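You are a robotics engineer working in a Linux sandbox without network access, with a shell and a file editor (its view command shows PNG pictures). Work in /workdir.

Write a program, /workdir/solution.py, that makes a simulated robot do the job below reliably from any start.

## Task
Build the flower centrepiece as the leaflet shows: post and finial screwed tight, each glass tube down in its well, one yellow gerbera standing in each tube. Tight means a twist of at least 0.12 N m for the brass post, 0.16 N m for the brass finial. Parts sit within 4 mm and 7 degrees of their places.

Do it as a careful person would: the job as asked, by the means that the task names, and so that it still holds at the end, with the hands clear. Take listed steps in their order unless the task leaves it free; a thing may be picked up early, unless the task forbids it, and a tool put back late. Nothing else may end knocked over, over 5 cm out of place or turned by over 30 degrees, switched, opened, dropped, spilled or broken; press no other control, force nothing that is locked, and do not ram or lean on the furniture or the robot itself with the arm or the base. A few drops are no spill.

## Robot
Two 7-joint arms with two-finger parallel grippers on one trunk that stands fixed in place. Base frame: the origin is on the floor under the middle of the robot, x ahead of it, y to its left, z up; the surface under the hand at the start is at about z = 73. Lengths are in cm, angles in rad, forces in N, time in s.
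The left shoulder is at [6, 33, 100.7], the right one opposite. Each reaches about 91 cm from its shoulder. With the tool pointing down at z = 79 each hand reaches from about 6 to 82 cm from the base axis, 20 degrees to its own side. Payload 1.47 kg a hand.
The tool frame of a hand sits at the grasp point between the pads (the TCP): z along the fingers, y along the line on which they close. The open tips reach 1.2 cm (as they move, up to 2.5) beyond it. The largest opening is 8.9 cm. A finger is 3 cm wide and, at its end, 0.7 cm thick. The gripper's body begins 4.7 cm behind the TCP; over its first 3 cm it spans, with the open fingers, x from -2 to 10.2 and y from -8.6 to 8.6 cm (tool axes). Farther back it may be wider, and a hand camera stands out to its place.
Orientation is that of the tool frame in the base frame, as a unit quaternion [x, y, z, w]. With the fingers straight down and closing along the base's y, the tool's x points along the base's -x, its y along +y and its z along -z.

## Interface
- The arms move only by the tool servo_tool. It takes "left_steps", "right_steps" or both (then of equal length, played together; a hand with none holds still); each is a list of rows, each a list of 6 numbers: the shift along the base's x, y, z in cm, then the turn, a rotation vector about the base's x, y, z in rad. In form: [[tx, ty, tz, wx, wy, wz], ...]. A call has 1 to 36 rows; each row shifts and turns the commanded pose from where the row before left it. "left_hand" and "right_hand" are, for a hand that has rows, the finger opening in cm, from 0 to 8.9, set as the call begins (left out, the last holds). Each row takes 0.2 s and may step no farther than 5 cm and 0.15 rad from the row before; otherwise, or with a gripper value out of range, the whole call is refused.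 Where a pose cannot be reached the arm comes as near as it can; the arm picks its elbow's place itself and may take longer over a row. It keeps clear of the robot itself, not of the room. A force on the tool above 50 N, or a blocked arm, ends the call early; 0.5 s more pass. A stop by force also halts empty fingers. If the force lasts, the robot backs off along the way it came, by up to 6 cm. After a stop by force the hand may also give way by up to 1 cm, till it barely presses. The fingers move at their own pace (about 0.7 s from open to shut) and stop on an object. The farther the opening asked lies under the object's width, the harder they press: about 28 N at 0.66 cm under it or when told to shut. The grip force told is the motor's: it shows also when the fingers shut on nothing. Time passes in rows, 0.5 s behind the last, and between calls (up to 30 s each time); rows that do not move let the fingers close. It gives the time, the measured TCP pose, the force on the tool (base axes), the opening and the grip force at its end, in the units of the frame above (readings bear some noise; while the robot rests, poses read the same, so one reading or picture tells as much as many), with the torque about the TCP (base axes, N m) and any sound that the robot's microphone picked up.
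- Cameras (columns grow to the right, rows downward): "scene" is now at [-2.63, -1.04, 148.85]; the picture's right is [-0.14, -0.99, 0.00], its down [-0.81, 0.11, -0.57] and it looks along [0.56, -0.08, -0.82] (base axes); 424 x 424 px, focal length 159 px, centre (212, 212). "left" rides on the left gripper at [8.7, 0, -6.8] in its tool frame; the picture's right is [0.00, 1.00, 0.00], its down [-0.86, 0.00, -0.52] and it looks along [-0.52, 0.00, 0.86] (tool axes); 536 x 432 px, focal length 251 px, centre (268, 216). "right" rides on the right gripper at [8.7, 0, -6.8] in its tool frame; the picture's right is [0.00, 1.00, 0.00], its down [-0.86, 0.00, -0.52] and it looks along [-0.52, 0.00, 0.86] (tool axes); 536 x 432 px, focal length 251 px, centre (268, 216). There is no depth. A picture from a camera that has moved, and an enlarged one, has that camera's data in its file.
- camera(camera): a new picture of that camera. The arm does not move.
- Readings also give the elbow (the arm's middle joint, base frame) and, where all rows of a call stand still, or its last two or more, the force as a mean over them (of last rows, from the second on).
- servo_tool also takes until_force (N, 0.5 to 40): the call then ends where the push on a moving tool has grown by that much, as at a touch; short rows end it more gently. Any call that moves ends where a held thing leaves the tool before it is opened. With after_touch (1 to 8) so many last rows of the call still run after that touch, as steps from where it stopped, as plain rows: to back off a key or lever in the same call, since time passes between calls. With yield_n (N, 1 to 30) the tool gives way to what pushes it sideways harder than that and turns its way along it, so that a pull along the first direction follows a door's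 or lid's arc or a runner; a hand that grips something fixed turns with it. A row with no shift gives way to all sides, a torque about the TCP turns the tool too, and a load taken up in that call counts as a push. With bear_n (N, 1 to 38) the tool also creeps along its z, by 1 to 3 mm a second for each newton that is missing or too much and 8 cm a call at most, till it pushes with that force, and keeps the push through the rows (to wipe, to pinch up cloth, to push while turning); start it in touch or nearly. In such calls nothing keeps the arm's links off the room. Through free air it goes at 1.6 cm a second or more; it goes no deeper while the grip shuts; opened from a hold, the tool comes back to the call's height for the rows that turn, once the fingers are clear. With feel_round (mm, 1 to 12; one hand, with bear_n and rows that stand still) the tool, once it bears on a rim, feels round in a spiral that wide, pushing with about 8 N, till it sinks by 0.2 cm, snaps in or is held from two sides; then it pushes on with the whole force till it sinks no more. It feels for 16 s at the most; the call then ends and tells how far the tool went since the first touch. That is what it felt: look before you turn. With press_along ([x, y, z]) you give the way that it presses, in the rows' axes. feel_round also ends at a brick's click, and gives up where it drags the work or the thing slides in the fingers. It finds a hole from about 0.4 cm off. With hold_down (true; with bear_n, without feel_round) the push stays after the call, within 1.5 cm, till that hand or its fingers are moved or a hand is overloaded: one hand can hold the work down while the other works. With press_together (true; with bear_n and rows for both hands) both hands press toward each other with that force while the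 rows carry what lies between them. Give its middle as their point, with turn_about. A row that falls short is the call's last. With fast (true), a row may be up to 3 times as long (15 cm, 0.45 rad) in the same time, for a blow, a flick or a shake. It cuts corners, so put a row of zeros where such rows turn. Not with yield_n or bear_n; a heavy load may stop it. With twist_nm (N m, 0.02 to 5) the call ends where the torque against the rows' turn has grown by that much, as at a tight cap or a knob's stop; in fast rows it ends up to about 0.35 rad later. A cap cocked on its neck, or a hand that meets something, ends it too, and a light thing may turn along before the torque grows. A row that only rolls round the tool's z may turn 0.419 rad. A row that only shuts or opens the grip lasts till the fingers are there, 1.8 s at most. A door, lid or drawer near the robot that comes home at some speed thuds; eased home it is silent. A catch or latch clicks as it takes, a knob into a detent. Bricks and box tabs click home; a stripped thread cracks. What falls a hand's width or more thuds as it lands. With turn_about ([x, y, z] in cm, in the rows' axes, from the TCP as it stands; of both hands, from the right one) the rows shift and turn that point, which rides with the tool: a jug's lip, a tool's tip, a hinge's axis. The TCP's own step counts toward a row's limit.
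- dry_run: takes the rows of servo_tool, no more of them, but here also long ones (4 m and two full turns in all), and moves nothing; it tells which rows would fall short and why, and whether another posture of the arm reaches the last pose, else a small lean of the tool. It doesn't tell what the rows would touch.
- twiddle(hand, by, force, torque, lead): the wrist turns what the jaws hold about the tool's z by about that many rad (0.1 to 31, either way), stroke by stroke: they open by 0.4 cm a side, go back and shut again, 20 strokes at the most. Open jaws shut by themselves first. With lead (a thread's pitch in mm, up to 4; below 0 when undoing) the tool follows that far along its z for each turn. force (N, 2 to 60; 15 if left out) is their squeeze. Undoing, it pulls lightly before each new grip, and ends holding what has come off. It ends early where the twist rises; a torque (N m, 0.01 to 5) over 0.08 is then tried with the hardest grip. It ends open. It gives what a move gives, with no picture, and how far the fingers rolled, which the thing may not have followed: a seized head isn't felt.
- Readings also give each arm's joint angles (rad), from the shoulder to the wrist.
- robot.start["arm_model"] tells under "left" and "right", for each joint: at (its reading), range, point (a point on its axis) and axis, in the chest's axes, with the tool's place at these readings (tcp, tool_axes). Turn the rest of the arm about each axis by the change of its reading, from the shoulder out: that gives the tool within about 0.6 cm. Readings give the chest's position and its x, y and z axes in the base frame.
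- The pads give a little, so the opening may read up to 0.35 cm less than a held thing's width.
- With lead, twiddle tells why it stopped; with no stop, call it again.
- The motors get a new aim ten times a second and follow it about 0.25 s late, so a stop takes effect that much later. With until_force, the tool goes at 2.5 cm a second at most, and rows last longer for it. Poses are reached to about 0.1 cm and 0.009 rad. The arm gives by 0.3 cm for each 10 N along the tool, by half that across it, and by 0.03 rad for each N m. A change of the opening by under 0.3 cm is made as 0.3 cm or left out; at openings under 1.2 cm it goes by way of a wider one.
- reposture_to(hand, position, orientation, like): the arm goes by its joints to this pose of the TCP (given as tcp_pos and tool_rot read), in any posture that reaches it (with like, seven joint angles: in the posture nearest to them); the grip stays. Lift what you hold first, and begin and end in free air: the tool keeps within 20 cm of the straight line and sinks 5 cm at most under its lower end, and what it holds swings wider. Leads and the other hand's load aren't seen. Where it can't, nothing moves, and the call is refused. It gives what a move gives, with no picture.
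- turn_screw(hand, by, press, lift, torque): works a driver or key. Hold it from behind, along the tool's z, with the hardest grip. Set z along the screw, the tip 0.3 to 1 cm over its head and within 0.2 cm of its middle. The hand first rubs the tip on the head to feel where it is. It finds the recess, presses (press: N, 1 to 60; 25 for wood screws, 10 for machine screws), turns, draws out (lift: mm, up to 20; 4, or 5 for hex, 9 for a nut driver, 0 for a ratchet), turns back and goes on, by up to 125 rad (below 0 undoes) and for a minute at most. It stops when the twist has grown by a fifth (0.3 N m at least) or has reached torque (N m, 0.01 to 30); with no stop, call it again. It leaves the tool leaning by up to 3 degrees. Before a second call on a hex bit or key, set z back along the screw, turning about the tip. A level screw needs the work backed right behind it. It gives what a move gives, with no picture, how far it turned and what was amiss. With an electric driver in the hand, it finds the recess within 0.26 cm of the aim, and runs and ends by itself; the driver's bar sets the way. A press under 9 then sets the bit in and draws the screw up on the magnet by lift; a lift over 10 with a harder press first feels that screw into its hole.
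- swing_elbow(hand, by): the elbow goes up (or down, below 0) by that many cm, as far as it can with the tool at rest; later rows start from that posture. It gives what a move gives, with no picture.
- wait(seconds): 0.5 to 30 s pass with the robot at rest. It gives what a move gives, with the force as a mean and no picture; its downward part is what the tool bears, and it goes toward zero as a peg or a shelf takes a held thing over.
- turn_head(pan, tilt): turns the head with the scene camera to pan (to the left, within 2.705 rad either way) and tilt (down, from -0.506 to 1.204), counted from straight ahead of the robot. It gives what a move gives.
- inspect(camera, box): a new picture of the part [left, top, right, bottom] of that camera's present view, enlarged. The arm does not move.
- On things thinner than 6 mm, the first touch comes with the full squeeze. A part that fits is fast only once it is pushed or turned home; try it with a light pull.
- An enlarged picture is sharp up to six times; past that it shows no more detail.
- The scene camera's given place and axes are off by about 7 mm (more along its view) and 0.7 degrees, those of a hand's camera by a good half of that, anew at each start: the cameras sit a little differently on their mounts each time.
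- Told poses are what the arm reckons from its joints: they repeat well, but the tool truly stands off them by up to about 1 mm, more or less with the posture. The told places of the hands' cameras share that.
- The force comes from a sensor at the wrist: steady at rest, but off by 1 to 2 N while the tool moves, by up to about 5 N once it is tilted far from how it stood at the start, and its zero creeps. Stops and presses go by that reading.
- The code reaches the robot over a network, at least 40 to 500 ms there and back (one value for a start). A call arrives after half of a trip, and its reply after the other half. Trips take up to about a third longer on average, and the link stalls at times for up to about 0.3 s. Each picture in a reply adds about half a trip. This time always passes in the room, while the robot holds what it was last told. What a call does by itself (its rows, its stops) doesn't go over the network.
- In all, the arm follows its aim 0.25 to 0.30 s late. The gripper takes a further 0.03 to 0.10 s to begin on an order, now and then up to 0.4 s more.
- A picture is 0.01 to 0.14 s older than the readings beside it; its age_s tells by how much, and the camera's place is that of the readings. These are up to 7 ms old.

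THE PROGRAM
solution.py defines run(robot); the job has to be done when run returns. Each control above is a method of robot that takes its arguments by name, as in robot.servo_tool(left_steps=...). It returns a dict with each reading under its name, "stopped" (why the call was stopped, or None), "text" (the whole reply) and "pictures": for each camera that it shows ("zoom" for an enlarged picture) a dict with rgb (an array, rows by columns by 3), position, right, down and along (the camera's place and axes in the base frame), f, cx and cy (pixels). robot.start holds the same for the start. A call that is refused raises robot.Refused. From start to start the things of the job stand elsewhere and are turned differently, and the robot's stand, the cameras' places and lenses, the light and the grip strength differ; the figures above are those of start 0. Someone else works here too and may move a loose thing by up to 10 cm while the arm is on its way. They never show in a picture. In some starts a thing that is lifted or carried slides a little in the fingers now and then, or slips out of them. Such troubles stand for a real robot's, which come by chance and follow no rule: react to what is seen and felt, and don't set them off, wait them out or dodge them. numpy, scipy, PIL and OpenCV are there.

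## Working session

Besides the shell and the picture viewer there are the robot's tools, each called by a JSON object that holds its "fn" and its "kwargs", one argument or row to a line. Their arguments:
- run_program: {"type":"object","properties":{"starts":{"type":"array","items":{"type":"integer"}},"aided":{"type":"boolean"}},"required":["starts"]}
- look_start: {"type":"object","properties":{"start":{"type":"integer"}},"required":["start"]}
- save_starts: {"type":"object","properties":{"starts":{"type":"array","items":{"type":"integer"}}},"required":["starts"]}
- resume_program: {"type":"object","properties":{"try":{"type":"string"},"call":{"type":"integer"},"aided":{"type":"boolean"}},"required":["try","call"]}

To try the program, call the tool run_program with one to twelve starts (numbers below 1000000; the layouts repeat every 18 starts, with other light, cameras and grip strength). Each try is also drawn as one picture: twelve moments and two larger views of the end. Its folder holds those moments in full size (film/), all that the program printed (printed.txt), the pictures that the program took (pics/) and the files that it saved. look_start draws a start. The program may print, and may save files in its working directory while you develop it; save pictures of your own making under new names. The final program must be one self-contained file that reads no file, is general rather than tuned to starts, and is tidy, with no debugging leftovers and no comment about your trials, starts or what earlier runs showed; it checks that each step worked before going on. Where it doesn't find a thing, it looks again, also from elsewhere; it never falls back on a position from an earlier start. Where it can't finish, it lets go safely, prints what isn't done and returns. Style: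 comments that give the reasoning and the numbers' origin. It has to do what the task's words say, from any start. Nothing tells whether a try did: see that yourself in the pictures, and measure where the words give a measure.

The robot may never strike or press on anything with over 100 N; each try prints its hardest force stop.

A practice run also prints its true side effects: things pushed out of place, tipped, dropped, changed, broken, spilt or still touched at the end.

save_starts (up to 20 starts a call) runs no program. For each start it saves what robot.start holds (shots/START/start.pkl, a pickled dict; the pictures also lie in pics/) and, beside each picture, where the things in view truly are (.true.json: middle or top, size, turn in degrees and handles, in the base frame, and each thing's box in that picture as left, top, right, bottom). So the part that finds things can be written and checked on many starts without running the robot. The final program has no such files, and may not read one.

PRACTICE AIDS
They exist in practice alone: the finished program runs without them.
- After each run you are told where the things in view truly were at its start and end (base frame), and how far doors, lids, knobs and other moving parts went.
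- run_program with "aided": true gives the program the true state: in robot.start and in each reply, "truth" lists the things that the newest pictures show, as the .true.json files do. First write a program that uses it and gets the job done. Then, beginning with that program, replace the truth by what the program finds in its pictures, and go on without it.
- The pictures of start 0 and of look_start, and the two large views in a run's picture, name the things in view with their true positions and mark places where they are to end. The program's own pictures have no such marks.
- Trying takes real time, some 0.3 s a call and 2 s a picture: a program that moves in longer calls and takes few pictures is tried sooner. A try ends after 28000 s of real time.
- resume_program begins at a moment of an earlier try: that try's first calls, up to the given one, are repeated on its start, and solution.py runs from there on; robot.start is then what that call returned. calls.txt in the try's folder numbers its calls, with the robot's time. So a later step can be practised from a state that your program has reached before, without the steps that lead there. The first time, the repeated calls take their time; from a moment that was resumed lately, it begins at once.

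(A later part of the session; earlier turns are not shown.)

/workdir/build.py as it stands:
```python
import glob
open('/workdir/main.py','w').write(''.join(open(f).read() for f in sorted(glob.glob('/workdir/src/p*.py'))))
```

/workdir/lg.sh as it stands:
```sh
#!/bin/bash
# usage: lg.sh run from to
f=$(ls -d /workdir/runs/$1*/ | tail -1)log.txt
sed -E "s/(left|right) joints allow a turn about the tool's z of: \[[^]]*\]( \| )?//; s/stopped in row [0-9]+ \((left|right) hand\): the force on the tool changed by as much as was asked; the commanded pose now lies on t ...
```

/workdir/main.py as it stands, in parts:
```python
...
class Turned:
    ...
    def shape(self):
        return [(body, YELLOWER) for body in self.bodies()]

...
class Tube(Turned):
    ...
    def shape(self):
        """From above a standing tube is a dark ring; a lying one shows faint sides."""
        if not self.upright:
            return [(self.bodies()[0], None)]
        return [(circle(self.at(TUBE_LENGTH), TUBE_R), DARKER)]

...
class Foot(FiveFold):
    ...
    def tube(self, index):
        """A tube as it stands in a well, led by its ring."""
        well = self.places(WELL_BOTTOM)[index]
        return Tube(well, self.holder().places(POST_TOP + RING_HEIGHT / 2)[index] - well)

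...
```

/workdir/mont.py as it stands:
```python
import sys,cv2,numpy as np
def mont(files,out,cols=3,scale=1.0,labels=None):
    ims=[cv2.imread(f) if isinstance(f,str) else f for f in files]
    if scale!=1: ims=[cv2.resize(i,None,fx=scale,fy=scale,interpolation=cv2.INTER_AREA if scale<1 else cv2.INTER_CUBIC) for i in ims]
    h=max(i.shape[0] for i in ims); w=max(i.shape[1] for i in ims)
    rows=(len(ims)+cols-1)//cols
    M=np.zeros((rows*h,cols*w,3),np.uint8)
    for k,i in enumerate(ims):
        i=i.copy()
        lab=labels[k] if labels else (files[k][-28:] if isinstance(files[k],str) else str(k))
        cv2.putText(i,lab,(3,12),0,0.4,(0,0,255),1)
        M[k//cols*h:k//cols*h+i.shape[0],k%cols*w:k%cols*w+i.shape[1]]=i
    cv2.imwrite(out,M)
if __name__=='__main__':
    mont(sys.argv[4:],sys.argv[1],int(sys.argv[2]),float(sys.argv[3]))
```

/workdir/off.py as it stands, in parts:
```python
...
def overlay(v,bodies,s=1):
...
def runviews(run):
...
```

```bash
cd /workdir && cat src/p8_job.py; cat devrun.py off.py
```

```text
# Twists in N m, as the wrist feels them.  The post's thread stiffens to about 0.21 and then meets a stop.
# It must go right onto that stop, or the finial would turn it on, and the holder's rings with it.
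# The finial gets nearly twice the task's least.
FIRST_TWIST, POST_TWIST, FINIAL_TWIST = 0.06, 0.27, 0.3
LEAST_TWIST = {"post": 0.12, "finial": 0.16}
TWIST_NOISE = 0.04
PITCH = 1.0  # mm; both threads
# How far a part slides onto its stud before the thread begins.
POST_SLIDE, FINIAL_SLIDE = 0.9, 0.4
ATTEMPTS, MOST_SETBACKS = 5, 20  # in a row, and in all


class Job(Worker):
    """The leaflet's steps."""

    surveyed = checked = False

    def upright_places(self, load, base, axis=UP):
        return [(abs(yaw) / 200, tipped(load.standing(base, yaw), base, axis), None)
                for yaw in np.arange(-120.0, 121.0, 15.0)]

    def seat(self, places, mouth):
        """Lower the right hand's load into its place, which it begins to enter at the mouth's height."""
        arm = self.right
        self.travel(arm, places(arm.load), legs=2)
        self.see_foot(arm)
        pose = arm.nearest(places(arm.load))
        placed = arm.load.at(pose)
        arm.go(shifted(pose, (mouth + 1.2 - placed.base[2]) * placed.axis), step=2.0)
        arm.settle()
        # A light touch stops at a chamfer, a steady push takes it past, and feeling round finds a missed hole.
        push = {"bear_n": 7.0, "press_along": [0.0, 0.0, -1.0]}
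        for aid in (None, push, dict(push, feel_round=3.0), push):
            if aid:
                reply = arm.servo([[0] * 6] * 5, **aid)
                arm.rebase()
                note("feel", len(aid), reply["stopped"], (arm.tcp - pose[:3]).round(2), arm.force)
            if not aid or arm.tcp[2] - pose[2] > 0.25:
                touched = arm.move(shifted(arm.pose, (pose[2] - 0.6 - arm.pose[2]) * placed.axis), 0.4, until_force=4.0)
                arm.rest()
                note("seat", bool(touched), (arm.tcp - pose[:3]).round(2), arm.force)
            arm.check_load()
            if arm.tcp[2] - pose[2] < 0.25:
                break
        if not touched or abs(arm.tcp[2] - pose[2]) > 0.3:
            raise Setback(f"the {placed.name} does not go into its place")
        self.let_go(arm)

    def put_on(self, kind, places, mouth):
        self.fetch(self.right, kind, places)
        self.seat(places, mouth)
        self.scene.stacked += 1
        if kind is Holder:
            self.scene.foot.twist = 0.0
        self.right.rise(6.0)

    def put_post(self):
        def places(load):
            return self.upright_places(load, at_height(self.scene.foot.base, FOOT_STUD_TOP - POST_SLIDE))

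        self.put_on(Post, places, FOOT_STUD_TOP)

    def put_holder(self):
        def places(load):
            foot = self.scene.foot
            aligned = foot.angle - load.thing.angle + load.taken_at[3] + 72.0 * np.arange(5)
            return [(abs(wrap(yaw)) / 200, load.standing(at_height(foot.base, POST_TOP), yaw), None) for yaw in aligned]

        self.put_on(Holder, places, FOOT_TOP + POST_LENGTH)
        self.align_holder()

    def put_finial(self):
        def places(load):
            return self.upright_places(load, at_height(self.scene.foot.base, FOOT_TOP + POST_LENGTH - FINIAL_SLIDE))

        self.put_on(Finial, places, FOOT_TOP + POST_LENGTH)

    def come_onto(self, part, tips):
        """Bring the open fingers down round a part of the stack, with their tips at this height."""
        arm, scene = self.right, self.scene
        opening = 2 * part.radius + 2.0

        def goals():
            point = at_height(scene.foot.base, tips + tip_length(2 * part.radius))
            return [(abs(yaw) / 100, pose_at(point, yaw), None) for yaw in (0.0, 30.0, -30.0, 60.0, -60.0)]

        self.travel(arm, goals(), opening, legs=2)
        self.see_foot(arm)
        goal = arm.nearest(goals())
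        arm.go(shifted(goal, 5.5 * UP), opening=opening)
        arm.go(shifted(goal, 0.8 * UP), until_force=6.0)
        arm.settle()
        arm.go(goal, step=0.4, until_force=6.0)

    def lift_off(self, part):
        self.right.grip(2 * part.radius + 2.0)
        self.right.rise(6.0)

    def twiddle(self, by, twist):
        """Turn what is between the right fingers by so many rad; returns whether the twist was reached first."""
        arm = self.right
        reply = arm.update(self.robot.twiddle(hand=arm.side, by=by, torque=twist, lead=float(np.copysign(PITCH, by))))
        arm.rebase()
        note("twiddle", by, twist, reply["stopped"], reply.get("fingers rolled"), arm.pose.round(2))
        return "rose to the torque" in (reply["stopped"] or "")

    def run_down(self, part):
        """Run a part down its thread, some 25 to 40 rad, till it begins to bind."""
        if not any(self.twiddle(31.0, FIRST_TWIST) for _ in range(4)):
            self.lift_off(part)
            raise Setback(f"the {part.name} does not take on its thread")

    def wrench(self, part, twist):
        """Turn a part on with the hardest grip, in small steps, feeling the twist at rest after each."""
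        arm = self.right
        if not arm.chain.follow(arm.joints, between(arm.pose, turned_by(arm.pose, -60.0), 1.0)):
            arm.go(turned_by(arm.pose, 70.0), opening=2 * part.radius + 2.0)
        arm.rest()
        zero, felt = arm.torque[2], []
        if abs(arm.grip(0.0) - 2 * part.radius) > 0.45:
            self.lift_off(part)
            raise Setback(f"the {part.name} is not between the fingers")
        # The thread binds within 45 degrees.  A weak grip slips before the full twist, which does no harm.
        while len(felt) < 18 and sum(one > twist for one in felt) < 2:
            arm.go(turned_by(arm.pose, -3.0))
            arm.rest()
            felt.append(arm.torque[2] - zero)
        note("wrench", np.round(felt, 2), arm.force)
        self.lift_off(part)
        return sorted(felt)[-2] > LEAST_TWIST[part.name] + TWIST_NOISE

    def tighten_post(self):
        for _ in range(3):
            self.come_onto(Post, FOOT_TOP + 3.0)
            self.run_down(Post)
            if self.wrench(Post, POST_TWIST):
                self.scene.fast = 1
                return
        raise Setback("the post does not come tight")

    def align_holder(self):
        """Turn the loose holder till its rings are over the wells."""
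        arm = self.right
        for _ in range(3):
            if abs(self.look_at_holder()) < 1.0:
                return
            self.come_onto(Holder, POST_TOP + RING_HEIGHT + 0.2)
            arm.grip(0.0)
            arm.go(turned_by(arm.pose, -self.scene.foot.twist))
            self.scene.foot.twist = 0.0
            self.lift_off(Holder)

    def tighten_finial(self):
        # The rings are checked while the finial barely binds: undoing it once it is tight would undo the post.
        for last in (False, False, False, True):
            self.come_onto(Finial, HUB_TOP + 1.1)
            self.run_down(Finial)
            self.lift_off(Finial)
            aligned = abs(self.look_at_holder()) < 1.6
            self.come_onto(Finial, HUB_TOP + 0.7)
            if not aligned and not last:
                self.twiddle(-1.5, FINIAL_TWIST)
                self.lift_off(Finial)
                self.align_holder()
            elif self.wrench(Finial, FINIAL_TWIST):
                self.scene.fast = 3
                self.look_at_holder()
                return
        raise Setback("the finial does not come tight")

    def look_at_holder(self):
        """Measure the foot and the holder on it from above; returns how far the rings are turned from the wells."""
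        foot = self.scene.foot
        view = self.look(self.right, at_height(foot.base, POST_TOP), FOOT_R + 0.5, distance=26.0)
        # The holder may have turned by more than a fit can follow: first find its dark spokes.
        brightness, hub = view.tones()[..., 2].copy(), at_height(foot.base, POST_TOP + RING_HEIGHT)
        foot.twist = min(np.arange(-36.0, 36.0, 4.0), key=lambda twist: np.nanmean(
            view.read(brightness, np.linspace(hub, five_places(hub, foot.angle + twist), 12)[4:8])))
        self.see_foot(self.right, view)
        return self.scene.foot.twist

    def put_tube(self):
        arm, scene = self.right, self.scene
        well = min(set(range(5)) - scene.tubes)

        def places(load):
            tube = scene.foot.tube(well)
            return self.upright_places(load, tube.base, tube.axis)

        self.fetch(arm, Tube, places)
        self.seat(places, POST_TOP + RING_HEIGHT)
        scene.tubes.add(well)
        arm.rise(6.0)
        self.see_tube(well, arm.photo(*scene.foot.tube(well).sight()))
        if well not in scene.tubes:
            raise Setback("the tube is not seen down in its well")

    def watch(self):
        """Put the right camera where it sees the left hand's work from the side."""
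        target = at_height(self.scene.foot.base, TUBE_TOP + 8.0)
        goals = [(abs(yaw + 125) / 40 + abs(lean + 20) / 30, viewpoint(target, 34.0, yaw, lean), None)
                 for yaw in (-125.0, -110.0, -140.0, -95.0) for lean in (-20.0, -10.0, 0.0)]
        if not any(alike(pose, self.right.pose) for _, pose, _ in goals):
            self.home(self.left)
            self.travel(self.right, goals, OPEN)

    def flower_places(self, load, wells):
        """Poses with the stem upright and as deep in a tube as the fingers allow."""
        goals, obstacles = [], self.obstacles(self.left)
        for rank, well in enumerate(wells):
            flower = self.scene.foot.flower(well)
            for way in np.arange(-95.0, 16.0, 5.0):  # of the fingers; these keep the hand side on to the right camera
                pose = load.standing(flower.base, way + load.grip.turn)
                pose = shifted(pose, max(TUBE_TOP + 0.42 - hand_corners(pose, 0.0)[:16, 2].min(), 0.0) * UP)
                leant = tipped(pose, flower.base, flower.axis)
                if all(hand_room(shifted(leant, -back * fingers(leant)), load.grip.opening, obstacles) > 0.2
                       for back in (0.0, 3.0, 6.5)):
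                    goals.append((3.0 * rank + abs(way + 40) / 80, pose, well))
        return goals

    def see_stem(self):
        """Measure how the flower sits in the left hand, from the side."""
        load, pose = self.left.load, self.left.measured()
        axes = tool_axes(*pose[3:])

        def held(change):
            axis = Rotation.from_rotvec([0.0, change[2], 0.0]).apply(load.axis)
            return load.base + load.grip.height * (load.axis - axis) + [change[0], 0.0, change[1]], axis

        def shape(change):
            base, axis = held(change)
            return Flower(pose[:3] + axes @ base, axes @ axis).shape(load.grip.height - 3.0)

        view = self.right.photo(load.at(pose).at(5.0), 8.0)
        change, shares = fit([view], shape, np.zeros(3), [1.0, 0.6, 0.15], (2.0, 1.0, 0.5, 0.25, 0.15))
        note("stem", change.round(3), shares.round(2))
        if shares.mean() < 0.45:
            raise Setback("the stem is not to be seen under the left hand")
        load.base, load.axis = held(change)

    def put_flower(self):
        arm, scene = self.left, self.scene
        self.watch()
        self.see_foot(self.right)
        # The farthest tube comes first, so that the hand never reaches past a standing flower.
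        wells = sorted(scene.tubes - scene.flowers, key=lambda well: -apart(scene.foot.tube(well).base, arm.shoulder))
        self.fetch(arm, Flower, lambda load: self.flower_places(load, wells[:1]))
        _, well = self.travel(arm, self.flower_places(arm.load, wells), legs=2)
        arm.settle()
        self.see_stem()
        pose = arm.nearest(self.flower_places(arm.load, [well]))
        above = TUBE_TOP + 1.5 - arm.load.at(pose).base[2]
        arm.go(shifted(pose, (arm.pose[2] - pose[2]) * UP))
        arm.go(shifted(pose, above * UP), step=2.0)
        arm.settle()
        stopped = arm.move(pose, step=0.5, until_force=4.0)
        note("plant", stopped, (arm.tcp - pose[:3]).round(2), pose.round(1), arm.force)
        arm.check_load()
        if arm.tcp[2] - pose[2] > 2.5:
            raise Setback("the stem does not go into its tube")
        flower = scene.foot.flower(well)
        arm.move(arm.unwrapped(tipped(arm.pose, flower.base, flower.axis)), step=0.2, until_force=3.0)
        self.let_go(arm)
        scene.flowers.add(well)
        arm.go(shifted(arm.pose, -6.5 * fingers(arm.pose)), step=1.0)
        self.home(arm)
        if not has_flower(scene.foot.tube(well), [self.right.photo(flower.at(HEAD_AT), 6.0)]):
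            raise Setback("the flower is not seen standing in its tube")

    def last_look(self):
        foot = self.scene.foot
        self.home(self.left)
        view = self.look(self.right, at_height(foot.base, WELL_BOTTOM + HEAD_AT), 12.0, distance=26.0)
        if not all(has_flower(foot.tube(well), [view]) for well in range(5)):
            raise Setback("a tube has no flower standing in it")
        self.checked = True

    def clear_hands(self):
        """Put back what the hands hold and move them out of the way."""
        for arm in (self.left, self.right):
            arm.rest()
            arm.rebase()
            if arm.load and arm.holds():
                self.set_down(arm, [(0.0, arm.load.taken_at, None)])
            arm.load = None
            self.home(arm)

    def to_do(self):
        """The names and the methods of the steps that are left, in the leaflet's order."""
        scene = self.scene
        steps = [(scene.stacked < 1, "post on the foot", self.put_post),
                 (scene.fast < 1, "post tight", self.tighten_post),
                 (scene.stacked < 2, "holder on the post", self.put_holder),
                 (scene.stacked < 3, "finial on the post", self.put_finial),
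                 (scene.fast < 3, "finial tight", self.tighten_finial)]
        steps += [(len(scene.tubes) < count, f"tube {count}", self.put_tube) for count in range(1, 6)]
        steps += [(len(scene.flowers) < count, f"flower {count}", self.put_flower) for count in range(1, 6)]
        steps += [(not self.checked, "last look", self.last_look)]
        return [(name, step) for left, name, step in steps if left]

    def build(self):
        in_a_row = setbacks = 0
        while self.to_do() and in_a_row < ATTEMPTS and setbacks < MOST_SETBACKS:
            try:
                if not self.surveyed:
                    self.clear_hands()
                    self.survey()
                    self.surveyed = True
                name, step = self.to_do()[0]
                note("STEP", name)
                step()
                in_a_row = 0
            except (Setback, self.robot.Refused) as setback:
                print(f"Setback: {setback}.")
                in_a_row, setbacks, self.surveyed = in_a_row + 1, setbacks + 1, False
        self.clear_hands()
        left = [name for name, _ in self.to_do()]
        print(f"Not done: {', '.join(left)}." if left else "The centrepiece is built.")


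def note(*words):
    pass


def run(robot):
    Job(robot).build()
"""Development wrapper: logs notes, views and (when aided) the truth."""
import sys,pickle,traceback,time; sys.path.insert(0,'/workdir')
import main, numpy as np
np.set_printoptions(precision=2,suppress=True,linewidth=200)
class Spy:
    def __init__(s,r): s.r=r; s.start=r.start; s.Refused=r.Refused; s.n=0; s.truth=r.start.get('truth',[]); s.t=0
    def __getattr__(s,k):
        f=getattr(s.r,k)
        def g(**kw):
            s.n+=1; rep=f(**kw); s.t=rep.get('time',s.t); s.last=rep
            if rep.get('truth'): s.truth=rep['truth']
            txt=rep.get('text','')
            extra=[l for l in txt.split('\n') if l and not l.startswith(('time','left_','right_','chest','head pan','truth','It is shown')) and 'joints allow' not in l and 'changed by as much' not in l]
            if k not in('camera','inspect') and extra: print('   #%d %s: %s'%(s.n,k,' | '.join(extra)[:400]),file=LOG,flush=True)
            return rep
        return g
def run(robot,hook=None,resume=None,attempts=None):
    global LOG
    LOG=open('log.txt','w'); spy=Spy(robot); views=[]
    KEY={'tube':'glass','flower':'gerbera'}
    def tr(name,p):
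        c=[t for t in spy.truth if KEY.get(name,name) in t['name'] and 'stand' not in t['name'] and 'rest' not in t['name']]
        if not c: return ''
        t=min(c,key=lambda t:np.linalg.norm(np.array(t['centre'])-p)); return 'TRUE %s yaw %s tilt %s z %s'%(t['centre'],t['yaw'],t['tilt'],t['foot_top_z'])
    def note(*w):
        x=''
        if w[0]=='see': x=tr(w[1],w[2]+w[3]*{'flower':8.2,'tube':5,'post':4}.get(w[1],0))
        if w[0]=='foot': x=tr('foot',w[1])
        if w[0] in('seat','plant','set down','feel','stem') :
            a=job.left if w[0] in('plant','stem') else job.right
            if a.load:
                th=a.load.at(a.measured()); x='est %s '%th.middle+tr(th.name,th.middle)
        if w[0]=='STEP':
            snaps[spy.n]=pickle.dumps(dict(start=spy.start,job={k:v for k,v in job.__dict__.items() if k not in('robot','left','right') and not callable(v)},arms={a.side:{k:v for k,v in a.__dict__.items() if k!='robot'} for a in(job.left,job.right)}))
            pickle.dump(snaps,open('snaps.pkl','wb'))
        print('#%d t%.0f v%d'%(spy.n,spy.t,len(views)),*w,x,file=LOG,flush=True)
    main.note=note
    def pr(*w): print(*w); note('PRINT',*w)
    main.print=pr
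    init=main.View.__init__
    def vinit(v,pic,arm):
        init(v,pic,arm); views.append(dict(call=spy.n,side=arm.side,gap=v.gap,told_place=v.told_place,told_axes=v.told_axes,focal=v.focal,centre=v.centre,pose=arm.pose.copy()))
    main.View.__init__=vinit
    snaps={}
    if resume:
        import glob; S=pickle.loads(pickle.load(open(sorted(glob.glob('/workdir/runs/%s*/snaps.pkl'%resume[0]))[-1],'rb'))[resume[1]]); spy.start=S['start']; spy.n=resume[1]
    job=main.Job(spy)
    if resume:
        job.__dict__.update(S['job'])
        for a in(job.left,job.right): a.__dict__.update(S['arms'][a.side])
    if attempts: main.ATTEMPTS=attempts
    if hook: hook(job,spy,note)
    try: job.build()
    except Exception: traceback.print_exc(); traceback.print_exc(file=LOG)
    finally:
        if spy.truth:
            try: report(robot,job)
            except Exception: traceback.print_exc(file=LOG)
        pickle.dump(dict(views=views,cal={a.side:(a.mount,a.white) for a in(job.left,job.right)},scene=job.scene,table=job.table),open('views.pkl','wb'))
        print('calls',spy.n,'pictures',len(views),'time %.0f'%spy.t,'cpu %.0f'%time.process_time())

def report(robot,job):
    T=robot.camera(camera='right')['truth']+robot.camera(camera='scene')['truth']
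    seen=[]
    for t in T:
        if any(k in t['name'] for k in('foot','holder','glass','gerbera','post','finial')) and not any(t['centre']==u['centre'] and t['name']==u['name'] for u in seen): seen.append(t)
    F=[t for t in seen if 'foot' in t['name']][0]; c=np.array(F['centre'][:2])
    print('END',' '.join('%s r%.1f z%.1f y%d t%d;'%(t['name'].split()[-1][:3],np.linalg.norm(np.array(t['centre'][:2])-c),t['centre'][2],(t['yaw']-F['yaw']+36)%72-36 if 'holder' in t['name'] else (t['yaw']-F['yaw']+180)%360-180,t['tilt']) for t in sorted(seen,key=lambda t:t['name'])),file=LOG,flush=True)
import pickle,glob,sys,time,os
os.system('python3 /workdir/build.py')
from main import *
from mont import mont
np.set_printoptions(precision=3,suppress=True,linewidth=220)
class FA:
    def __init__(s,side): s.side=side; s.mount=np.zeros(6); s.white=np.ones(3,np.float32)
def mkview(d,A):
    v=View.__new__(View); v.__dict__.update(d); v.arm=A[d['side']]; return v
def load(n,cal=True):
    f=sorted(glob.glob(f'/workdir/runs/*_start{n}/survey.pkl'))[-1]; D=pickle.load(open(f,'rb'))
    A={s:FA(s) for s in('left','right')}
    if cal and os.path.exists(f'/workdir/cal/{n}.pkl'):
        for s,(m,w) in pickle.load(open(f'/workdir/cal/{n}.pkl','rb')).items(): A[s].mount=m; A[s].white=w
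    V=[mkview(d,A) for d in D['views']]
    T={}
    for t in D['truth']:
        k=[k for k in('foot','holder','glass','gerbera','post','finial','stand','rest') if k in t['name']]
        if k and not any(np.linalg.norm(np.array(t['centre'])-u['centre'])<.5 for u in T.get(k[0],[])): T.setdefault(k[0],[]).append(t)
    return V,T,A
def starts(): return sorted({int(f.split('_start')[1].split('/')[0]) for f in glob.glob('/workdir/runs/*/survey.pkl')})
def top(img):
    img=np.nan_to_num(np.asarray(img,float))[::-1,::-1]
    if img.ndim==2: img=np.repeat(img[...,None],3,2)
    return np.clip(img,0,255).astype('u1')[:,:,::-1].copy()
def overlay(v,bodies,s=1):
    im=cv2.resize(v.rgb[:,:,::-1].copy(),None,fx=s,fy=s,interpolation=cv2.INTER_CUBIC)
    sm=v.rgb.astype('f')
    for b,c in bodies:
        t=Trace(v,sm,b,c,.2)
        for u,w in t.outline(b):
            u,w=int(round((u+.5)*s-.5)),int(round((w+.5)*s-.5))
            if 0<=u<im.shape[1] and 0<=w<im.shape[0]: im[w,u]=(0,0,255)
    return im
def runviews(run):
    d=sorted(glob.glob(f'/workdir/runs/{run}*/'))[-1]; D=pickle.load(open(d+'views.pkl','rb'))
    A={s:FA(s) for s in('left','right')}
    for s,(m,w) in D['cal'].items(): A[s].mount=m; A[s].white=w
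    V=[]
    files=[f for f in sorted(glob.glob(d+'pics/*.png')) if not os.path.basename(f).startswith('000')]
    if files[-1].endswith('scene.png'): files=files[:-2]
    for m,f in zip(D['views'],files[-len(D['views']):]):
        v=mkview(m,A); v.file=f; V.append(v)
    def get(i):
        v=V[i]
        if not hasattr(v,'rgb'): v.rgb=cv2.imread(v.file)[:,:,::-1].copy()
        return v
    return get,D
```

```bash
cd /workdir && W=200 ./lg.sh 024_start25 440 620 | grep -v "settle" | head -70; echo; W=200 ./lg.sh 024_start28 640 790 | head -40
```

```text
#441 t995 v65 seat True [-0.01  0.03  0.29] [-0.9 -0.1  0. ] est [ 50.36 -19.19  79.29] TRUE [50.4, -19.3, 79.3] yaw 16.0 tilt 1 z [74.2, 84.3]
#442 t997 v65 feel 2 None [0.03 0.02 0.03] [-2.6 -1.3  6.3] est [ 50.4  -19.21  79.03] TRUE [50.5, -19.3, 79.0] yaw 16.0 tilt 1 z [74.0, 84.0]
#446 t1002 v66 tube in well 2 [-0.05 -0.03 -0.06] [0.96] 
#446 t1002 v66 STEP tube 4 
#449 t1007 v67 see tube [ 57.64 -42.97  73.38] [0. 0. 1.]  [0.94] TRUE [57.7, -43.1, 78.5] yaw -75.0 tilt 0 z [73.5, 83.5]
#449 t1007 v67 grip tube [7.6  2.45 0.   0.   0.   4.6 ] 
#453 t1013 v68 see tube [ 57.64 -42.97  73.48] [0. 0. 1.]  [0.96] TRUE [57.7, -43.1, 78.5] yaw -75.0 tilt 0 z [73.5, 83.5]
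#458 t1021 v68 gripped 2.52 [-0.01 -0.04  0.05] [-0.8  0.1  0.5] 
#462 t1027 v69 foot [ 55.55 -22.22  73.  ] 6.0 -0.08945654067649209 [0.78 0.33 0.38 0.38 0.38 0.58 0.5  0.65 0.54 0.71 0.77] TRUE [55.6, -22.4, 74.5] yaw 6.0 tilt 0 z [73.0, 76.1]
#466 t1038 v69 seat True [ 0.02 -0.02  0.  ] [-0.4  0.   0.5] est [ 51.12 -26.24  79.  ] TRUE [51.2, -26.3, 79.0] yaw -75.0 tilt 0 z [74.0, 84.0]
#470 t1043 v70 tube in well 3 [-0.04 -0.03 -0.06] [0.98] 
#470 t1043 v70 STEP tube 5 
#473 t1048 v71 see tube [ 42.28 -54.62  72.88] [-0.  0.  1.]  [1.] TRUE [42.3, -54.7, 78.0] yaw -106.0 tilt 0 z [73.0, 83.0]
#473 t1048 v71 grip tube [7.6  2.45 0.   0.   0.   4.6 ] 
#477 t1054 v72 see tube [ 42.27 -54.62  73.04] [-0.  0.  1.]  [0.96] TRUE [42.3, -54.7, 78.0] yaw -106.0 tilt 0 z [73.0, 83.0]
#481 t1061 v72 gripped 2.52 [ 0.01 -0.01 -0.02] [-0.7  0.3  0.4] 
#485 t1067 v73 foot [ 55.55 -22.24  73.  ] 7.0 -1.0140641642487216 [0.8  0.56 0.27 0.31 0.31 0.42 0.54 0.48 0.21 0.5  0.5 ] TRUE [55.6, -22.4, 74.5] yaw 6.0 tilt 0 z [73.0, 76.1]
#491 t1082 v73 seat True [ 0.06 -0.05  0.06] [-0.2  0.5  0.4] est [ 58.04 -27.75  79.06] TRUE [58.1, -27.8, 79.0] yaw -136.0 tilt 1 z [74.0, 84.0]
#495 t1086 v74 tube in well 4 [ 0.09  0.09 -0.09] [0.9] 
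#495 t1086 v74 STEP flower 1 
#498 t1092 v75 foot [ 55.6  -22.25  73.  ] 7.0 -1.0953440057264066 [0.27 0.15 0.25 0.25 0.48 0.19 0.81 0.62 0.67 0.79 0.62] TRUE [55.6, -22.4, 74.5] yaw 6.0 tilt 0 z [73.0, 76.1]
#498 t1092 v75 PRINT Setback: the foot is not where it was. 
#560 t1188 v93 head 531 0.05 
#560 t1188 v93 head 540 0.03 
#560 t1188 v93 head 505 0.07 
#560 t1188 v93 head 474 0.0 
#560 t1188 v93 head 360 0.0 
#563 t1198 v94 tube in well 0 [0.15 0.32 0.14] [0.4] 
#566 t1202 v95 tube in well 1 [0.02 0.23 1.28] [0.35] 
#569 t1206 v96 tube in well 2 [-0.1   0.11  2.28] [0.5] 
#572 t1211 v97 tube in well 3 [-0.2   0.11  1.44] [0.42] 
#575 t1214 v98 tube in well 4 [0.21 0.02 1.37] [0.69] 
#579 t1228 v99 confirm [60.6  46.83 74.3 ] False [0.27] 
#584 t1234 v100 confirm [55.37 46.61 74.3 ] False [0.27] 
#589 t1241 v101 confirm [73.75 34.98 74.3 ] False [0.27] 
#593 t1248 v102 confirm [92.25 32.74 74.3 ] False [0.54] 
#597 t1255 v103 confirm [ 44.58 -61.02  74.3 ] False [0.42] 
#602 t1261 v104 confirm [ 57.85 -61.    74.3 ] False [0.42] 
#607 t1271 v105 confirm [74.49 -0.03 74.3 ] False [0.17] 
#607 t1271 v105 survey [('flower', ([46.8,  1.6, 75.8]), False_), ('flower', ([68.6, -1.1, 76.1]), False_), ('flower', ([53. ,  7.1, 75.8]), False_), ('tube', ([ 50.3, -19.1,  81.3]), True_), ('tube',
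#607 t1271 v105 STEP tube 1 
#611 t1278 v106 see tube [ 58.   -27.72  76.69] [-0.01 -0.01  1.  ]  [0.6] TRUE [58.2, -27.8, 79.0] yaw -136.0 tilt 0 z [74.0, 84.0]
#611 t1278 v106 grip tube [ 7.6   2.45 15.    0.    0.    4.6 ] 
#615 t1284 v107 see tube [ 58.13 -27.75  77.12] [-0.01 -0.01  1.  ]  [0.19] TRUE [58.2, -27.8, 79.0] yaw -136.0 tilt 0 z [74.0, 84.0]
#615 t1284 v107 PRINT Setback: the tube is not where it was. 

#643 t1302 v102 see tube [32.68 -7.61 73.  ] [ 0. -0.  1.]  [0.92] TRUE [32.6, -7.6, 78.0] yaw 61.0 tilt 0 z [73.0, 83.0]
#643 t1302 v102 grip tube [7.6  2.45 0.   0.   0.   4.6 ] 
#647 t1307 v103 see tube [32.68 -7.61 73.  ] [ 0. -0.  1.]  [0.69] TRUE [32.6, -7.6, 78.0] yaw 61.0 tilt 0 z [73.0, 83.0]
#652 t1315 v103 gripped 2.61 [-0.03  0.    0.02] [ 0.4 -0.2 -0.3] 
#656 t1321 v104 foot [ 47.55 -19.12  73.  ] 63.8 -0.42590775881711335 [0.62 0.48 0.61 0.27 0.46 0.48 0.58 0.   0.1  0.74 0.79] TRUE [47.5, -19.1, 74.5] yaw -8.0 tilt 0 z [73.0, 76.1]
#659 t1331 v104 seat True [ 0.   -0.02 -0.  ] [ 0.5  0.5 -0.1] est [ 53.51 -20.02  79.  ] TRUE [53.4, -20.1, 79.0] yaw 61.0 tilt 0 z [74.0, 84.0]
#663 t1335 v105 tube in well 4 [-0.03  0.03 -0.03] [0.85] 
#663 t1335 v105 STEP flower 1 
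#666 t1341 v106 foot [ 47.52 -19.11  73.  ] 63.9 -0.3434677302579066 [0.75 0.27 0.33 0.54 0.35 0.46 0.54 0.69 0.73 0.69 0.77] TRUE [47.5, -19.1, 74.5] yaw -8.0 tilt 0 z [73.0, 76.1]
#666 t1341 v106 PRINT Setback: no loose flower is to be seen. 
#728 t1433 v124 head 506 0.04 
#728 t1433 v124 head 540 0.06 
#728 t1433 v124 head 472 0.09 
#728 t1433 v124 head 540 0.01 
#728 t1433 v124 head 478 0.1 
#731 t1444 v125 tube in well 0 [0.09 0.29 0.36] [0.48] 
#734 t1447 v126 tube in well 1 [-0.13  0.16  1.65] [0.48] 
#737 t1450 v127 tube in well 2 [ 0.03 -0.16  2.  ] [0.52] 
#740 t1454 v128 tube in well 3 [ 0.21 -0.13  0.77] [0.46] 
#743 t1458 v129 tube in well 4 [0.13 0.03 1.64] [0.6] 
#747 t1470 v130 confirm [ 41.6  -29.04  74.3 ] False [0.46] 
#752 t1481 v131 confirm [79.64 -2.35 74.3 ] False [0.31] 
#755 t1486 v132 confirm [86.76 37.07 74.3 ] False [0.21] 
#761 t1499 v133 confirm [ 63.11 -56.1   74.3 ] False [0.42] 
#766 t1505 v134 confirm [ 69.64 -56.12  74.3 ] False [0.5] 
#771 t1517 v135 confirm [75.78 -2.56 74.3 ] False [0.5] 
#775 t1524 v136 confirm [ 34.99 -29.07  74.3 ] False [0.56] 
#775 t1524 v136 survey [('tube', ([ 42.2, -22.1,  81. ]), True_), ('tube', ([ 53.6, -19.9,  80.6]), True_), ('tube', ([ 40. , -29.1,  74.3]), False_)] 
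#775 t1524 v136 STEP tube 1 
#779 t1530 v137 see tube [ 42.19 -22.1   78.71] [-0.01  0.02  1.  ]  [0.94] TRUE [42.1, -21.9, 79.0] yaw -132.0 tilt 0 z [74.0, 84.0]
#779 t1530 v137 grip tube [7.6  2.45 0.   0.   0.   4.6 ] 
#783 t1536 v138 see tube [ 42.19 -22.1   78.5 ] [-0.01  0.02  1.  ]  [0.15] TRUE [42.1, -21.9, 79.0] yaw -132.0 tilt 0 z [74.0, 84.0]
#783 t1536 v138 PRINT Setback: the tube is not where it was. 
```

```bash
cd /workdir && W=200 ./lg.sh 024_start29 660 900 | head -50; echo;  W=220 ./lg.sh 024_start19 240 465 | head -50
```

```text
#662 t1318 v111 plant None [-0.03 -0.01  0.14] [ 52.8 -16.6  86.7 -40.   71.    0. ] [-0.5  0.6  2.6] est [ 53.8  -17.5   82.77] TRUE [53.9, -17.6, 82.6] yaw -40.0 tilt 1 z [74.4, 90.8]
#669 t1330 v112 head 180 0.61 
#669 t1330 v112 STEP flower 4 
#671 t1332 v113 foot [ 58.51 -13.74  73.  ] 2.4 -0.8155019483509975 [0.65 0.25 0.35 0.67 0.4  0.31 0.48 0.44 0.42 0.75 0.69] TRUE [58.5, -13.8, 74.5] yaw 2.0 tilt 0 z [73.0, 76.1]
#675 t1340 v114 see flower [65.43  7.15 75.89] [0.1  0.99 0.  ]  [0.5 0.5] TRUE [66.1, 15.1, 75.9] yaw 100.0 tilt 90 z [73.0, 78.7]
#675 t1340 v114 grip flower [ 11.9   1.6   0.  -18.    0.    2.7] 
#680 t1349 v115 see flower [65.28  7.15 75.88] [0.1  0.99 0.  ]  [0.6  0.19] TRUE [66.1, 15.1, 75.9] yaw 100.0 tilt 90 z [73.0, 78.7]
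#680 t1349 v115 PRINT Setback: the flower is not where it was. 
#744 t1441 v133 head 540 0.74 
#744 t1441 v133 head 527 0.1 
#744 t1441 v133 head 540 0.0 
#744 t1441 v133 head 526 0.74 
#744 t1441 v133 head 360 0.78 
#747 t1450 v134 tube in well 1 [-0.22  0.13  0.81] [0.62] 
#750 t1453 v135 tube in well 2 [-0.2  0.1  0.9] [0.62] 
#750 t1453 v135 survey [('flower', ([66.2, 15.3, 75.8]), False_), ('flower', ([55.3, 16.3, 75.8]), False_), ('tube', ([60. , -7.9, 79.8]), True_), ('tube', ([ 53.4, -10.2,  79.9]), True_)] 
#750 t1453 v135 STEP tube 4 
#753 t1461 v136 see tube [59.99 -7.86 75.05] [-0.01  0.    1.  ]  [0.65] TRUE [60.1, -8.0, 79.0] yaw -115.0 tilt 0 z [74.0, 84.0]
#753 t1461 v136 grip tube [  7.6    2.45 105.     0.     0.     4.6 ] 
#757 t1468 v137 see tube [60.12 -7.86 74.17] [-0.01  0.    1.  ]  [0.81] TRUE [60.1, -8.0, 79.0] yaw -115.0 tilt 0 z [74.0, 84.0]
#764 t1479 v137 gripped 2.55 [ 0.03 -0.02  0.04] [0.1 0.8 0.1] 
#768 t1485 v138 foot [ 58.47 -13.76  73.  ] 1.7 -0.2558704077606192 [0.77 0.77 0.73 0.56 0.69 0.31 0.35 0.79 0.6  0.62 0.37] TRUE [58.5, -13.8, 74.5] yaw 2.0 tilt 0 z [73.0, 76.1]
#774 t1499 v138 seat True [-0.02  0.06  0.17] [ 0.2  3.2 -0.4] est [60.16 -7.95 79.17] TRUE [60.2, -8.1, 79.0] yaw -115.0 tilt 0 z [74.0, 84.0]
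#778 t1503 v139 tube in well 1 [ 0.   -0.04 -0.03] [0.83] 
#778 t1503 v139 STEP tube 5 
#782 t1510 v140 see tube [ 53.34 -10.21  75.29] [-0.   -0.01  1.  ]  [0.52] TRUE [53.5, -10.4, 79.0] yaw 24.0 tilt 0 z [74.0, 84.0]
#782 t1510 v140 grip tube [  7.6    2.45 105.     0.     0.     4.6 ] 
#786 t1517 v141 see tube [ 53.37 -10.06  74.37] [-0.   -0.01  1.  ]  [0.6] TRUE [53.5, -10.4, 79.0] yaw 24.0 tilt 0 z [74.0, 84.0]
#793 t1527 v141 gripped 2.55 [-0.03 -0.04 -0.03] [0.3 1.  0.1] 
#797 t1533 v142 foot [ 58.46 -13.7   73.  ] 1.4 0.73635966395148 [0.69 0.54 0.23 0.44 0.62 0.35 0.67 0.71 0.85 0.44 0.71] TRUE [58.5, -13.8, 74.5] yaw 2.0 tilt 0 z [73.0, 76.1]
#801 t1544 v142 seat True [0.04 0.03 1.24] [ 3.2  2.9 -0.6] est [ 53.56 -10.28  80.24] TRUE [53.5, -10.4, 79.9] yaw -20.0 tilt 5 z [74.8, 85.0]
#802 t1546 v142 feel 2 None [0.06 0.01 0.99] [0.1 1.1 7.3] est [ 53.57 -10.31  79.99] TRUE [53.5, -10.4, 79.7] yaw -20.0 tilt 4 z [74.6, 84.8]
#804 t1548 v142 seat True [ 0.01 -0.02  1.  ] [ 3.2  3.  -0.3] est [ 53.55 -10.33  80.  ] TRUE [53.5, -10.4, 79.7] yaw -20.0 tilt 5 z [74.5, 84.8]
   #805 servo_tool: the right tool went since the first touch: [0.27, 0.04, -0.62] | stopped in row 5 (right hand): it sank and bears again, or is held from two sides; the commanded pose is now the me
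#805 t1554 v142 feel 3 stopped in row 5 (right hand): it sank and bears again, or is held from two sides; the commanded pose is now the measured one [0.29 0.03 0.36] [-0.4  1.1  0.4] est [ 53.64 -10.3
#807 t1557 v142 seat True [0.32 0.08 0.35] [-0.6  0.8  0.1] est [ 53.67 -10.31  79.35] TRUE [53.6, -10.5, 79.0] yaw -19.0 tilt 1 z [74.0, 84.1]
#808 t1559 v142 feel 2 None [0.33 0.11 0.33] [-3.2  0.6  7. ] est [ 53.68 -10.29  79.33] TRUE [53.6, -10.5, 79.0] yaw -19.0 tilt 1 z [74.0, 84.1]
#810 t1562 v142 seat True [0.31 0.09 0.34] [-0.5  0.8 -0.1] est [ 53.67 -10.29  79.34] TRUE [53.5, -10.5, 79.0] yaw -18.0 tilt 1 z [74.0, 84.1]
#810 t1562 v142 PRINT Setback: the tube does not go into its place. 
#816 t1573 v142 set down TOUCH [ 0.07 -0.04  0.26] [-0.7  0.4 -0.3] est [ 53.4  -10.14  79.63] TRUE [53.5, -10.4, 79.3] yaw 27.0 tilt 1 z [74.3, 84.3]
#878 t1661 v160 head 540 0.76 
#878 t1661 v160 head 518 0.01 
#878 t1661 v160 head 453 0.01 
#878 t1661 v160 head 476 0.63 
#878 t1661 v160 head 534 0.68 
#881 t1669 v161 tube in well 1 [-0.38 -0.09 -0.91] [0.5] 
#884 t1673 v162 tube in well 2 [-0.28 -0.02 -0.07] [0.38] 
#888 t1685 v163 confirm [ 63.42 -24.09  74.3 ] False [0.27] 
#892 t1691 v164 confirm [55.47 37.85 74.3 ] False [0.23] 
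#897 t1699 v165 confirm [ 41.69 -51.13  74.3 ] False [0.44] 

#243 t424 v44 see holder [ 57.67 -43.68  73.  ] [0. 0. 1.] 45.35326116506852 [0.71 0.92 0.92 0.86 0.9 ] TRUE [57.1, -43.8, 73.8] yaw -171.0 tilt 0 z [73.0, 74.6]
#247 t430 v44 gripped 2.96 [-0.03 -0.01 -0.02] [-0.3  0.   1.5] 
#251 t436 v45 foot [46.05 -7.45 73.  ] 53.2 None [0.8  0.08 0.54 0.42 0.65 0.71] TRUE [46.1, -7.5, 74.5] yaw -19.0 tilt 0 z [73.0, 76.1]
#257 t445 v45 seat True [0.03 0.02 0.03] [0.  0.6 0.7] est [46.09 -7.44 80.33] TRUE [45.5, -7.6, 81.1] yaw -163.0 tilt 0 z [80.3, 81.9]
#262 t450 v46 foot [46.05 -7.45 73.  ] 53.3 0.19829845228058351 [0.88 0.56 0.04 0.4  0.58 0.56 0.85 0.85 0.81 0.88 0.88] TRUE [46.1, -7.5, 74.5] yaw -19.0 tilt 0 z [73.0, 76.1]
#262 t450 v46 STEP finial on the post 
#266 t455 v47 see finial [ 44.89 -34.35  73.  ] [-0. -0.  1.]  [1.] TRUE [44.9, -34.4, 74.4] yaw 103.0 tilt 0 z [73.0, 75.8]
#266 t455 v47 grip finial [1.1  2.45 0.   0.   0.   5.  ] 
#271 t460 v48 see finial [ 44.87 -34.36  73.  ] [ 0. -0.  1.]  [0.9] TRUE [44.9, -34.4, 74.4] yaw 103.0 tilt 0 z [73.0, 75.8]
#278 t470 v48 gripped 2.92 [-0.08 -0.04 -0.02] [-0.5  0.5  0.5] 
   #279 servo_tool: stopped in row 4 (right hand): the held thing left the tool; the commanded pose is now the measured one
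#279 t471 v48 PRINT Setback: the finial slipped out of the fingers. 
#344 t554 v67 confirm [59.7  -9.13 72.88] True [1.] 
#347 t559 v68 confirm [32.83  7.73 72.9 ] True [0.98] 
#350 t564 v69 confirm [ 35.15 -34.21  72.89] True [1.] 
#353 t568 v70 confirm [ 68.32 -10.61  72.9 ] True [1.] 
#357 t575 v71 confirm [ 63.11 -24.12  74.3 ] False [0.88] 
#357 t575 v71 survey [('flower', ([56.4, 14.9, 75.9]), False_), ('flower', ([67.4, 15.9, 75.9]), False_), ('flower', ([45.5, 13.9, 75.8]), False_), ('flower', ([50.4, 20.6, 75.9]), False_), ('flower', ([61.3, 21.7, 75.9]
#357 t575 v71 STEP finial on the post 
#362 t581 v72 see finial [ 42.63 -28.1   73.  ] [-0.  0.  1.]  [0.5] TRUE [42.7, -28.2, 74.5] yaw -76.0 tilt 170 z [72.9, 76.2]
#362 t581 v72 grip finial [ 1.65  2.45 75.   20.    0.    5.  ] 
#367 t588 v73 see finial [ 42.65 -28.08  73.  ] [-0.  0.  1.]  [0.44] TRUE [42.7, -28.2, 74.5] yaw -76.0 tilt 170 z [72.9, 76.2]
#372 t595 v73 gripped 1.96 [ 0.04 -0.02  0.14] [-0.1  0.6  3.6] 
#373 t596 v73 PRINT Setback: the fingers did not close on the finial. 
#438 t680 v92 confirm [ 68.31 -10.62  72.9 ] True [1.] 
#441 t685 v93 confirm [ 35.16 -34.2   72.89] True [1.] 
#444 t690 v94 confirm [59.69 -9.15 72.9 ] True [1.] 
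#447 t694 v95 confirm [32.81  7.74 72.89] True [0.96] 
#451 t704 v96 confirm [ 63.08 -24.05  74.3 ] False [0.85] 
#451 t704 v96 survey [('flower', ([67.4, 15.9, 75.8]), False_), ('flower', ([45.5, 13.8, 75.9]), False_), ('flower', ([50.4, 20.5, 75.8]), False_), ('flower', ([56.5, 14.9, 75.9]), False_), ('flower', ([61.3, 21.6, 75.8]
#451 t704 v96 STEP finial on the post 
#456 t709 v97 see finial [ 42.67 -28.04  73.  ] [0. 0. 1.]  [0.5] TRUE [42.7, -28.1, 74.5] yaw -76.0 tilt 177 z [73.0, 75.9]
#456 t709 v97 grip finial [ 1.38  2.45 90.   10.    0.    5.  ] 
#461 t717 v98 see finial [ 42.78 -28.05  73.  ] [0. 0. 1.]  [0.35] TRUE [42.7, -28.1, 74.5] yaw -76.0 tilt 177 z [73.0, 75.9]
#461 t717 v98 PRINT Setback: the finial is not where it was. 
#465 t724 v98 PRINT Not done: finial on the post, finial tight, tube 1, tube 2, tube 3, tube 4, tube 5, flower 1, flower 2, flower 3, flower 4, flower 5, last look. 
```

```bash
cd /workdir && cat mont.py && cat > t10.py <<'E'
from off import *
get,D=runviews('024_start25')
sc=D['scene']; 
ims=[]
for i,w in zip(range(93,98),range(5)):
    v=get(i); ims.append(overlay(v,sc.foot.tube(w).shape()))
v=get(73); ims.append(overlay(v,sc.foot.tube(4).shape()))
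v=get(74); ims.append(overlay(v,sc.foot.shape()))
get,D=runviews('024_start19')
for i in (71,72,96,97,47): ims.append(get(i).rgb[:,:,::-1])
mont(ims,4)
E
python3 t10.py
```

```text
import sys,cv2,numpy as np
def mont(files,out,cols=3,scale=1.0,labels=None):
    ims=[cv2.imread(f) if isinstance(f,str) else f for f in files]
    if scale!=1: ims=[cv2.resize(i,None,fx=scale,fy=scale,interpolation=cv2.INTER_AREA if scale<1 else cv2.INTER_CUBIC) for i in ims]
    h=max(i.shape[0] for i in ims); w=max(i.shape[1] for i in ims)
    rows=(len(ims)+cols-1)//cols
    M=np.zeros((rows*h,cols*w,3),np.uint8)
    for k,i in enumerate(ims):
        i=i.copy()
        lab=labels[k] if labels else (files[k][-28:] if isinstance(files[k],str) else str(k))
        cv2.putText(i,lab,(3,12),0,0.4,(0,0,255),1)
        M[k//cols*h:k//cols*h+i.shape[0],k%cols*w:k%cols*w+i.shape[1]]=i
    cv2.imwrite(out,M)
if __name__=='__main__':
    mont(sys.argv[4:],sys.argv[1],int(sys.argv[2]),float(sys.argv[3]))Traceback (most recent call last):
  File "/workdir/t10.py", line 11, in <module>
    mont(ims,4)
    ~~~~^^^^^^^
  File "/workdir/mont.py", line 13, in mont
    cv2.imwrite(out,M)
    ~~~~~~~~~~~^^^^^^^
cv2.error: OpenCV(4.12.0) :-1: error: (-5:Bad argument) in function 'imwrite'
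> Overload resolution failed:
>  - Expected 'filename' to be a str or path-like object
>  - Expected 'filename' to be a str or path-like object
```

View /workdir/view/a.png

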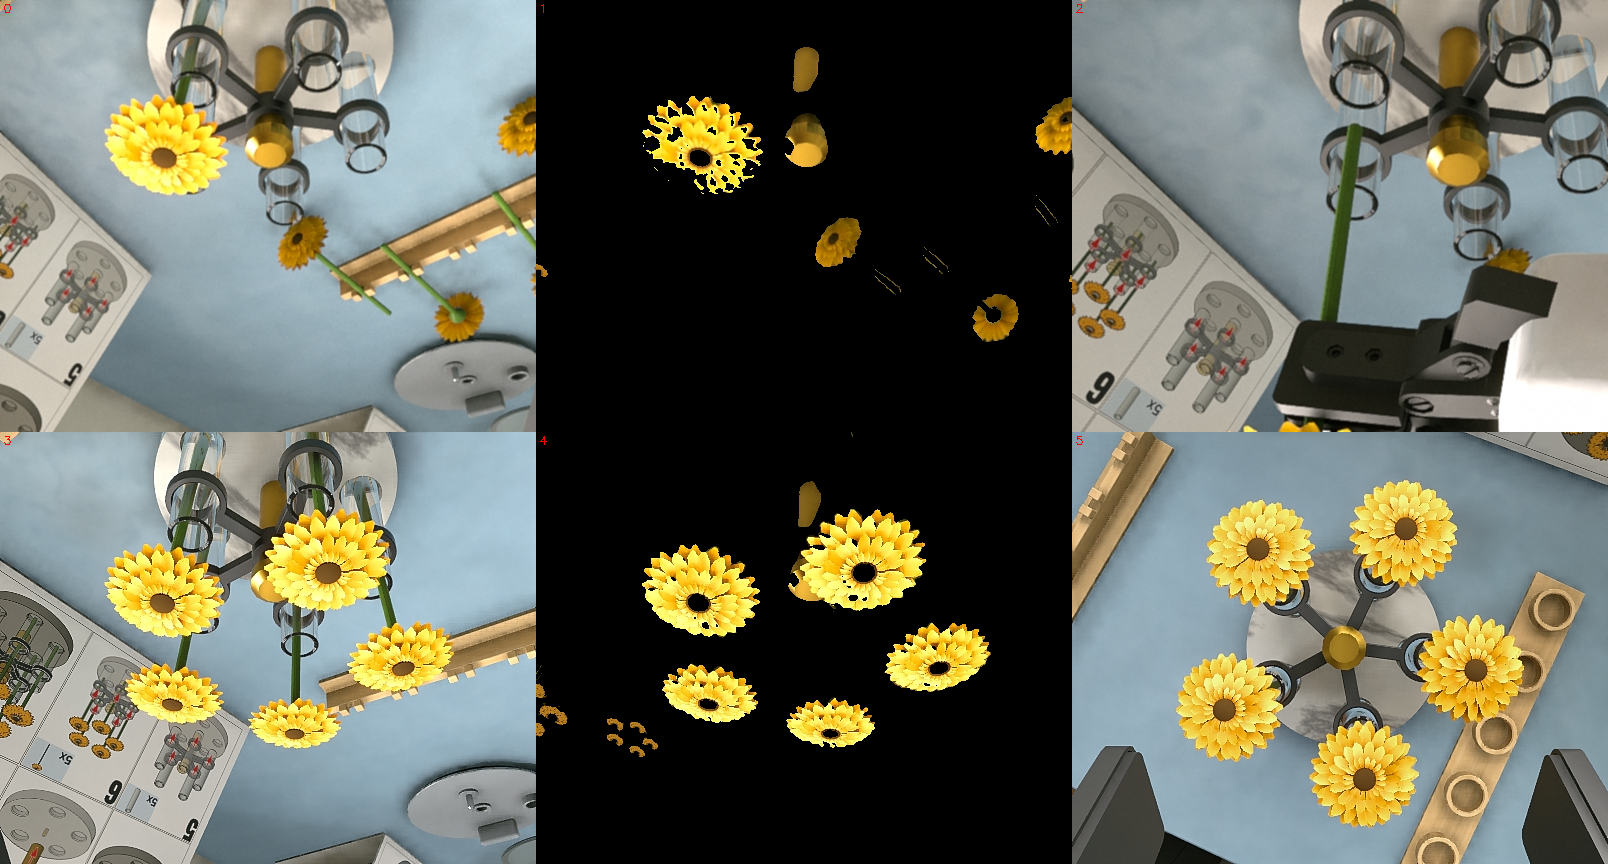

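```bash
cd /workdir && sed -i "s#^mont(ims,4)#mont(ims,'view/a.png',4,0.75)#" t10.py && python3 t10.py
```

```text
(no output)
```

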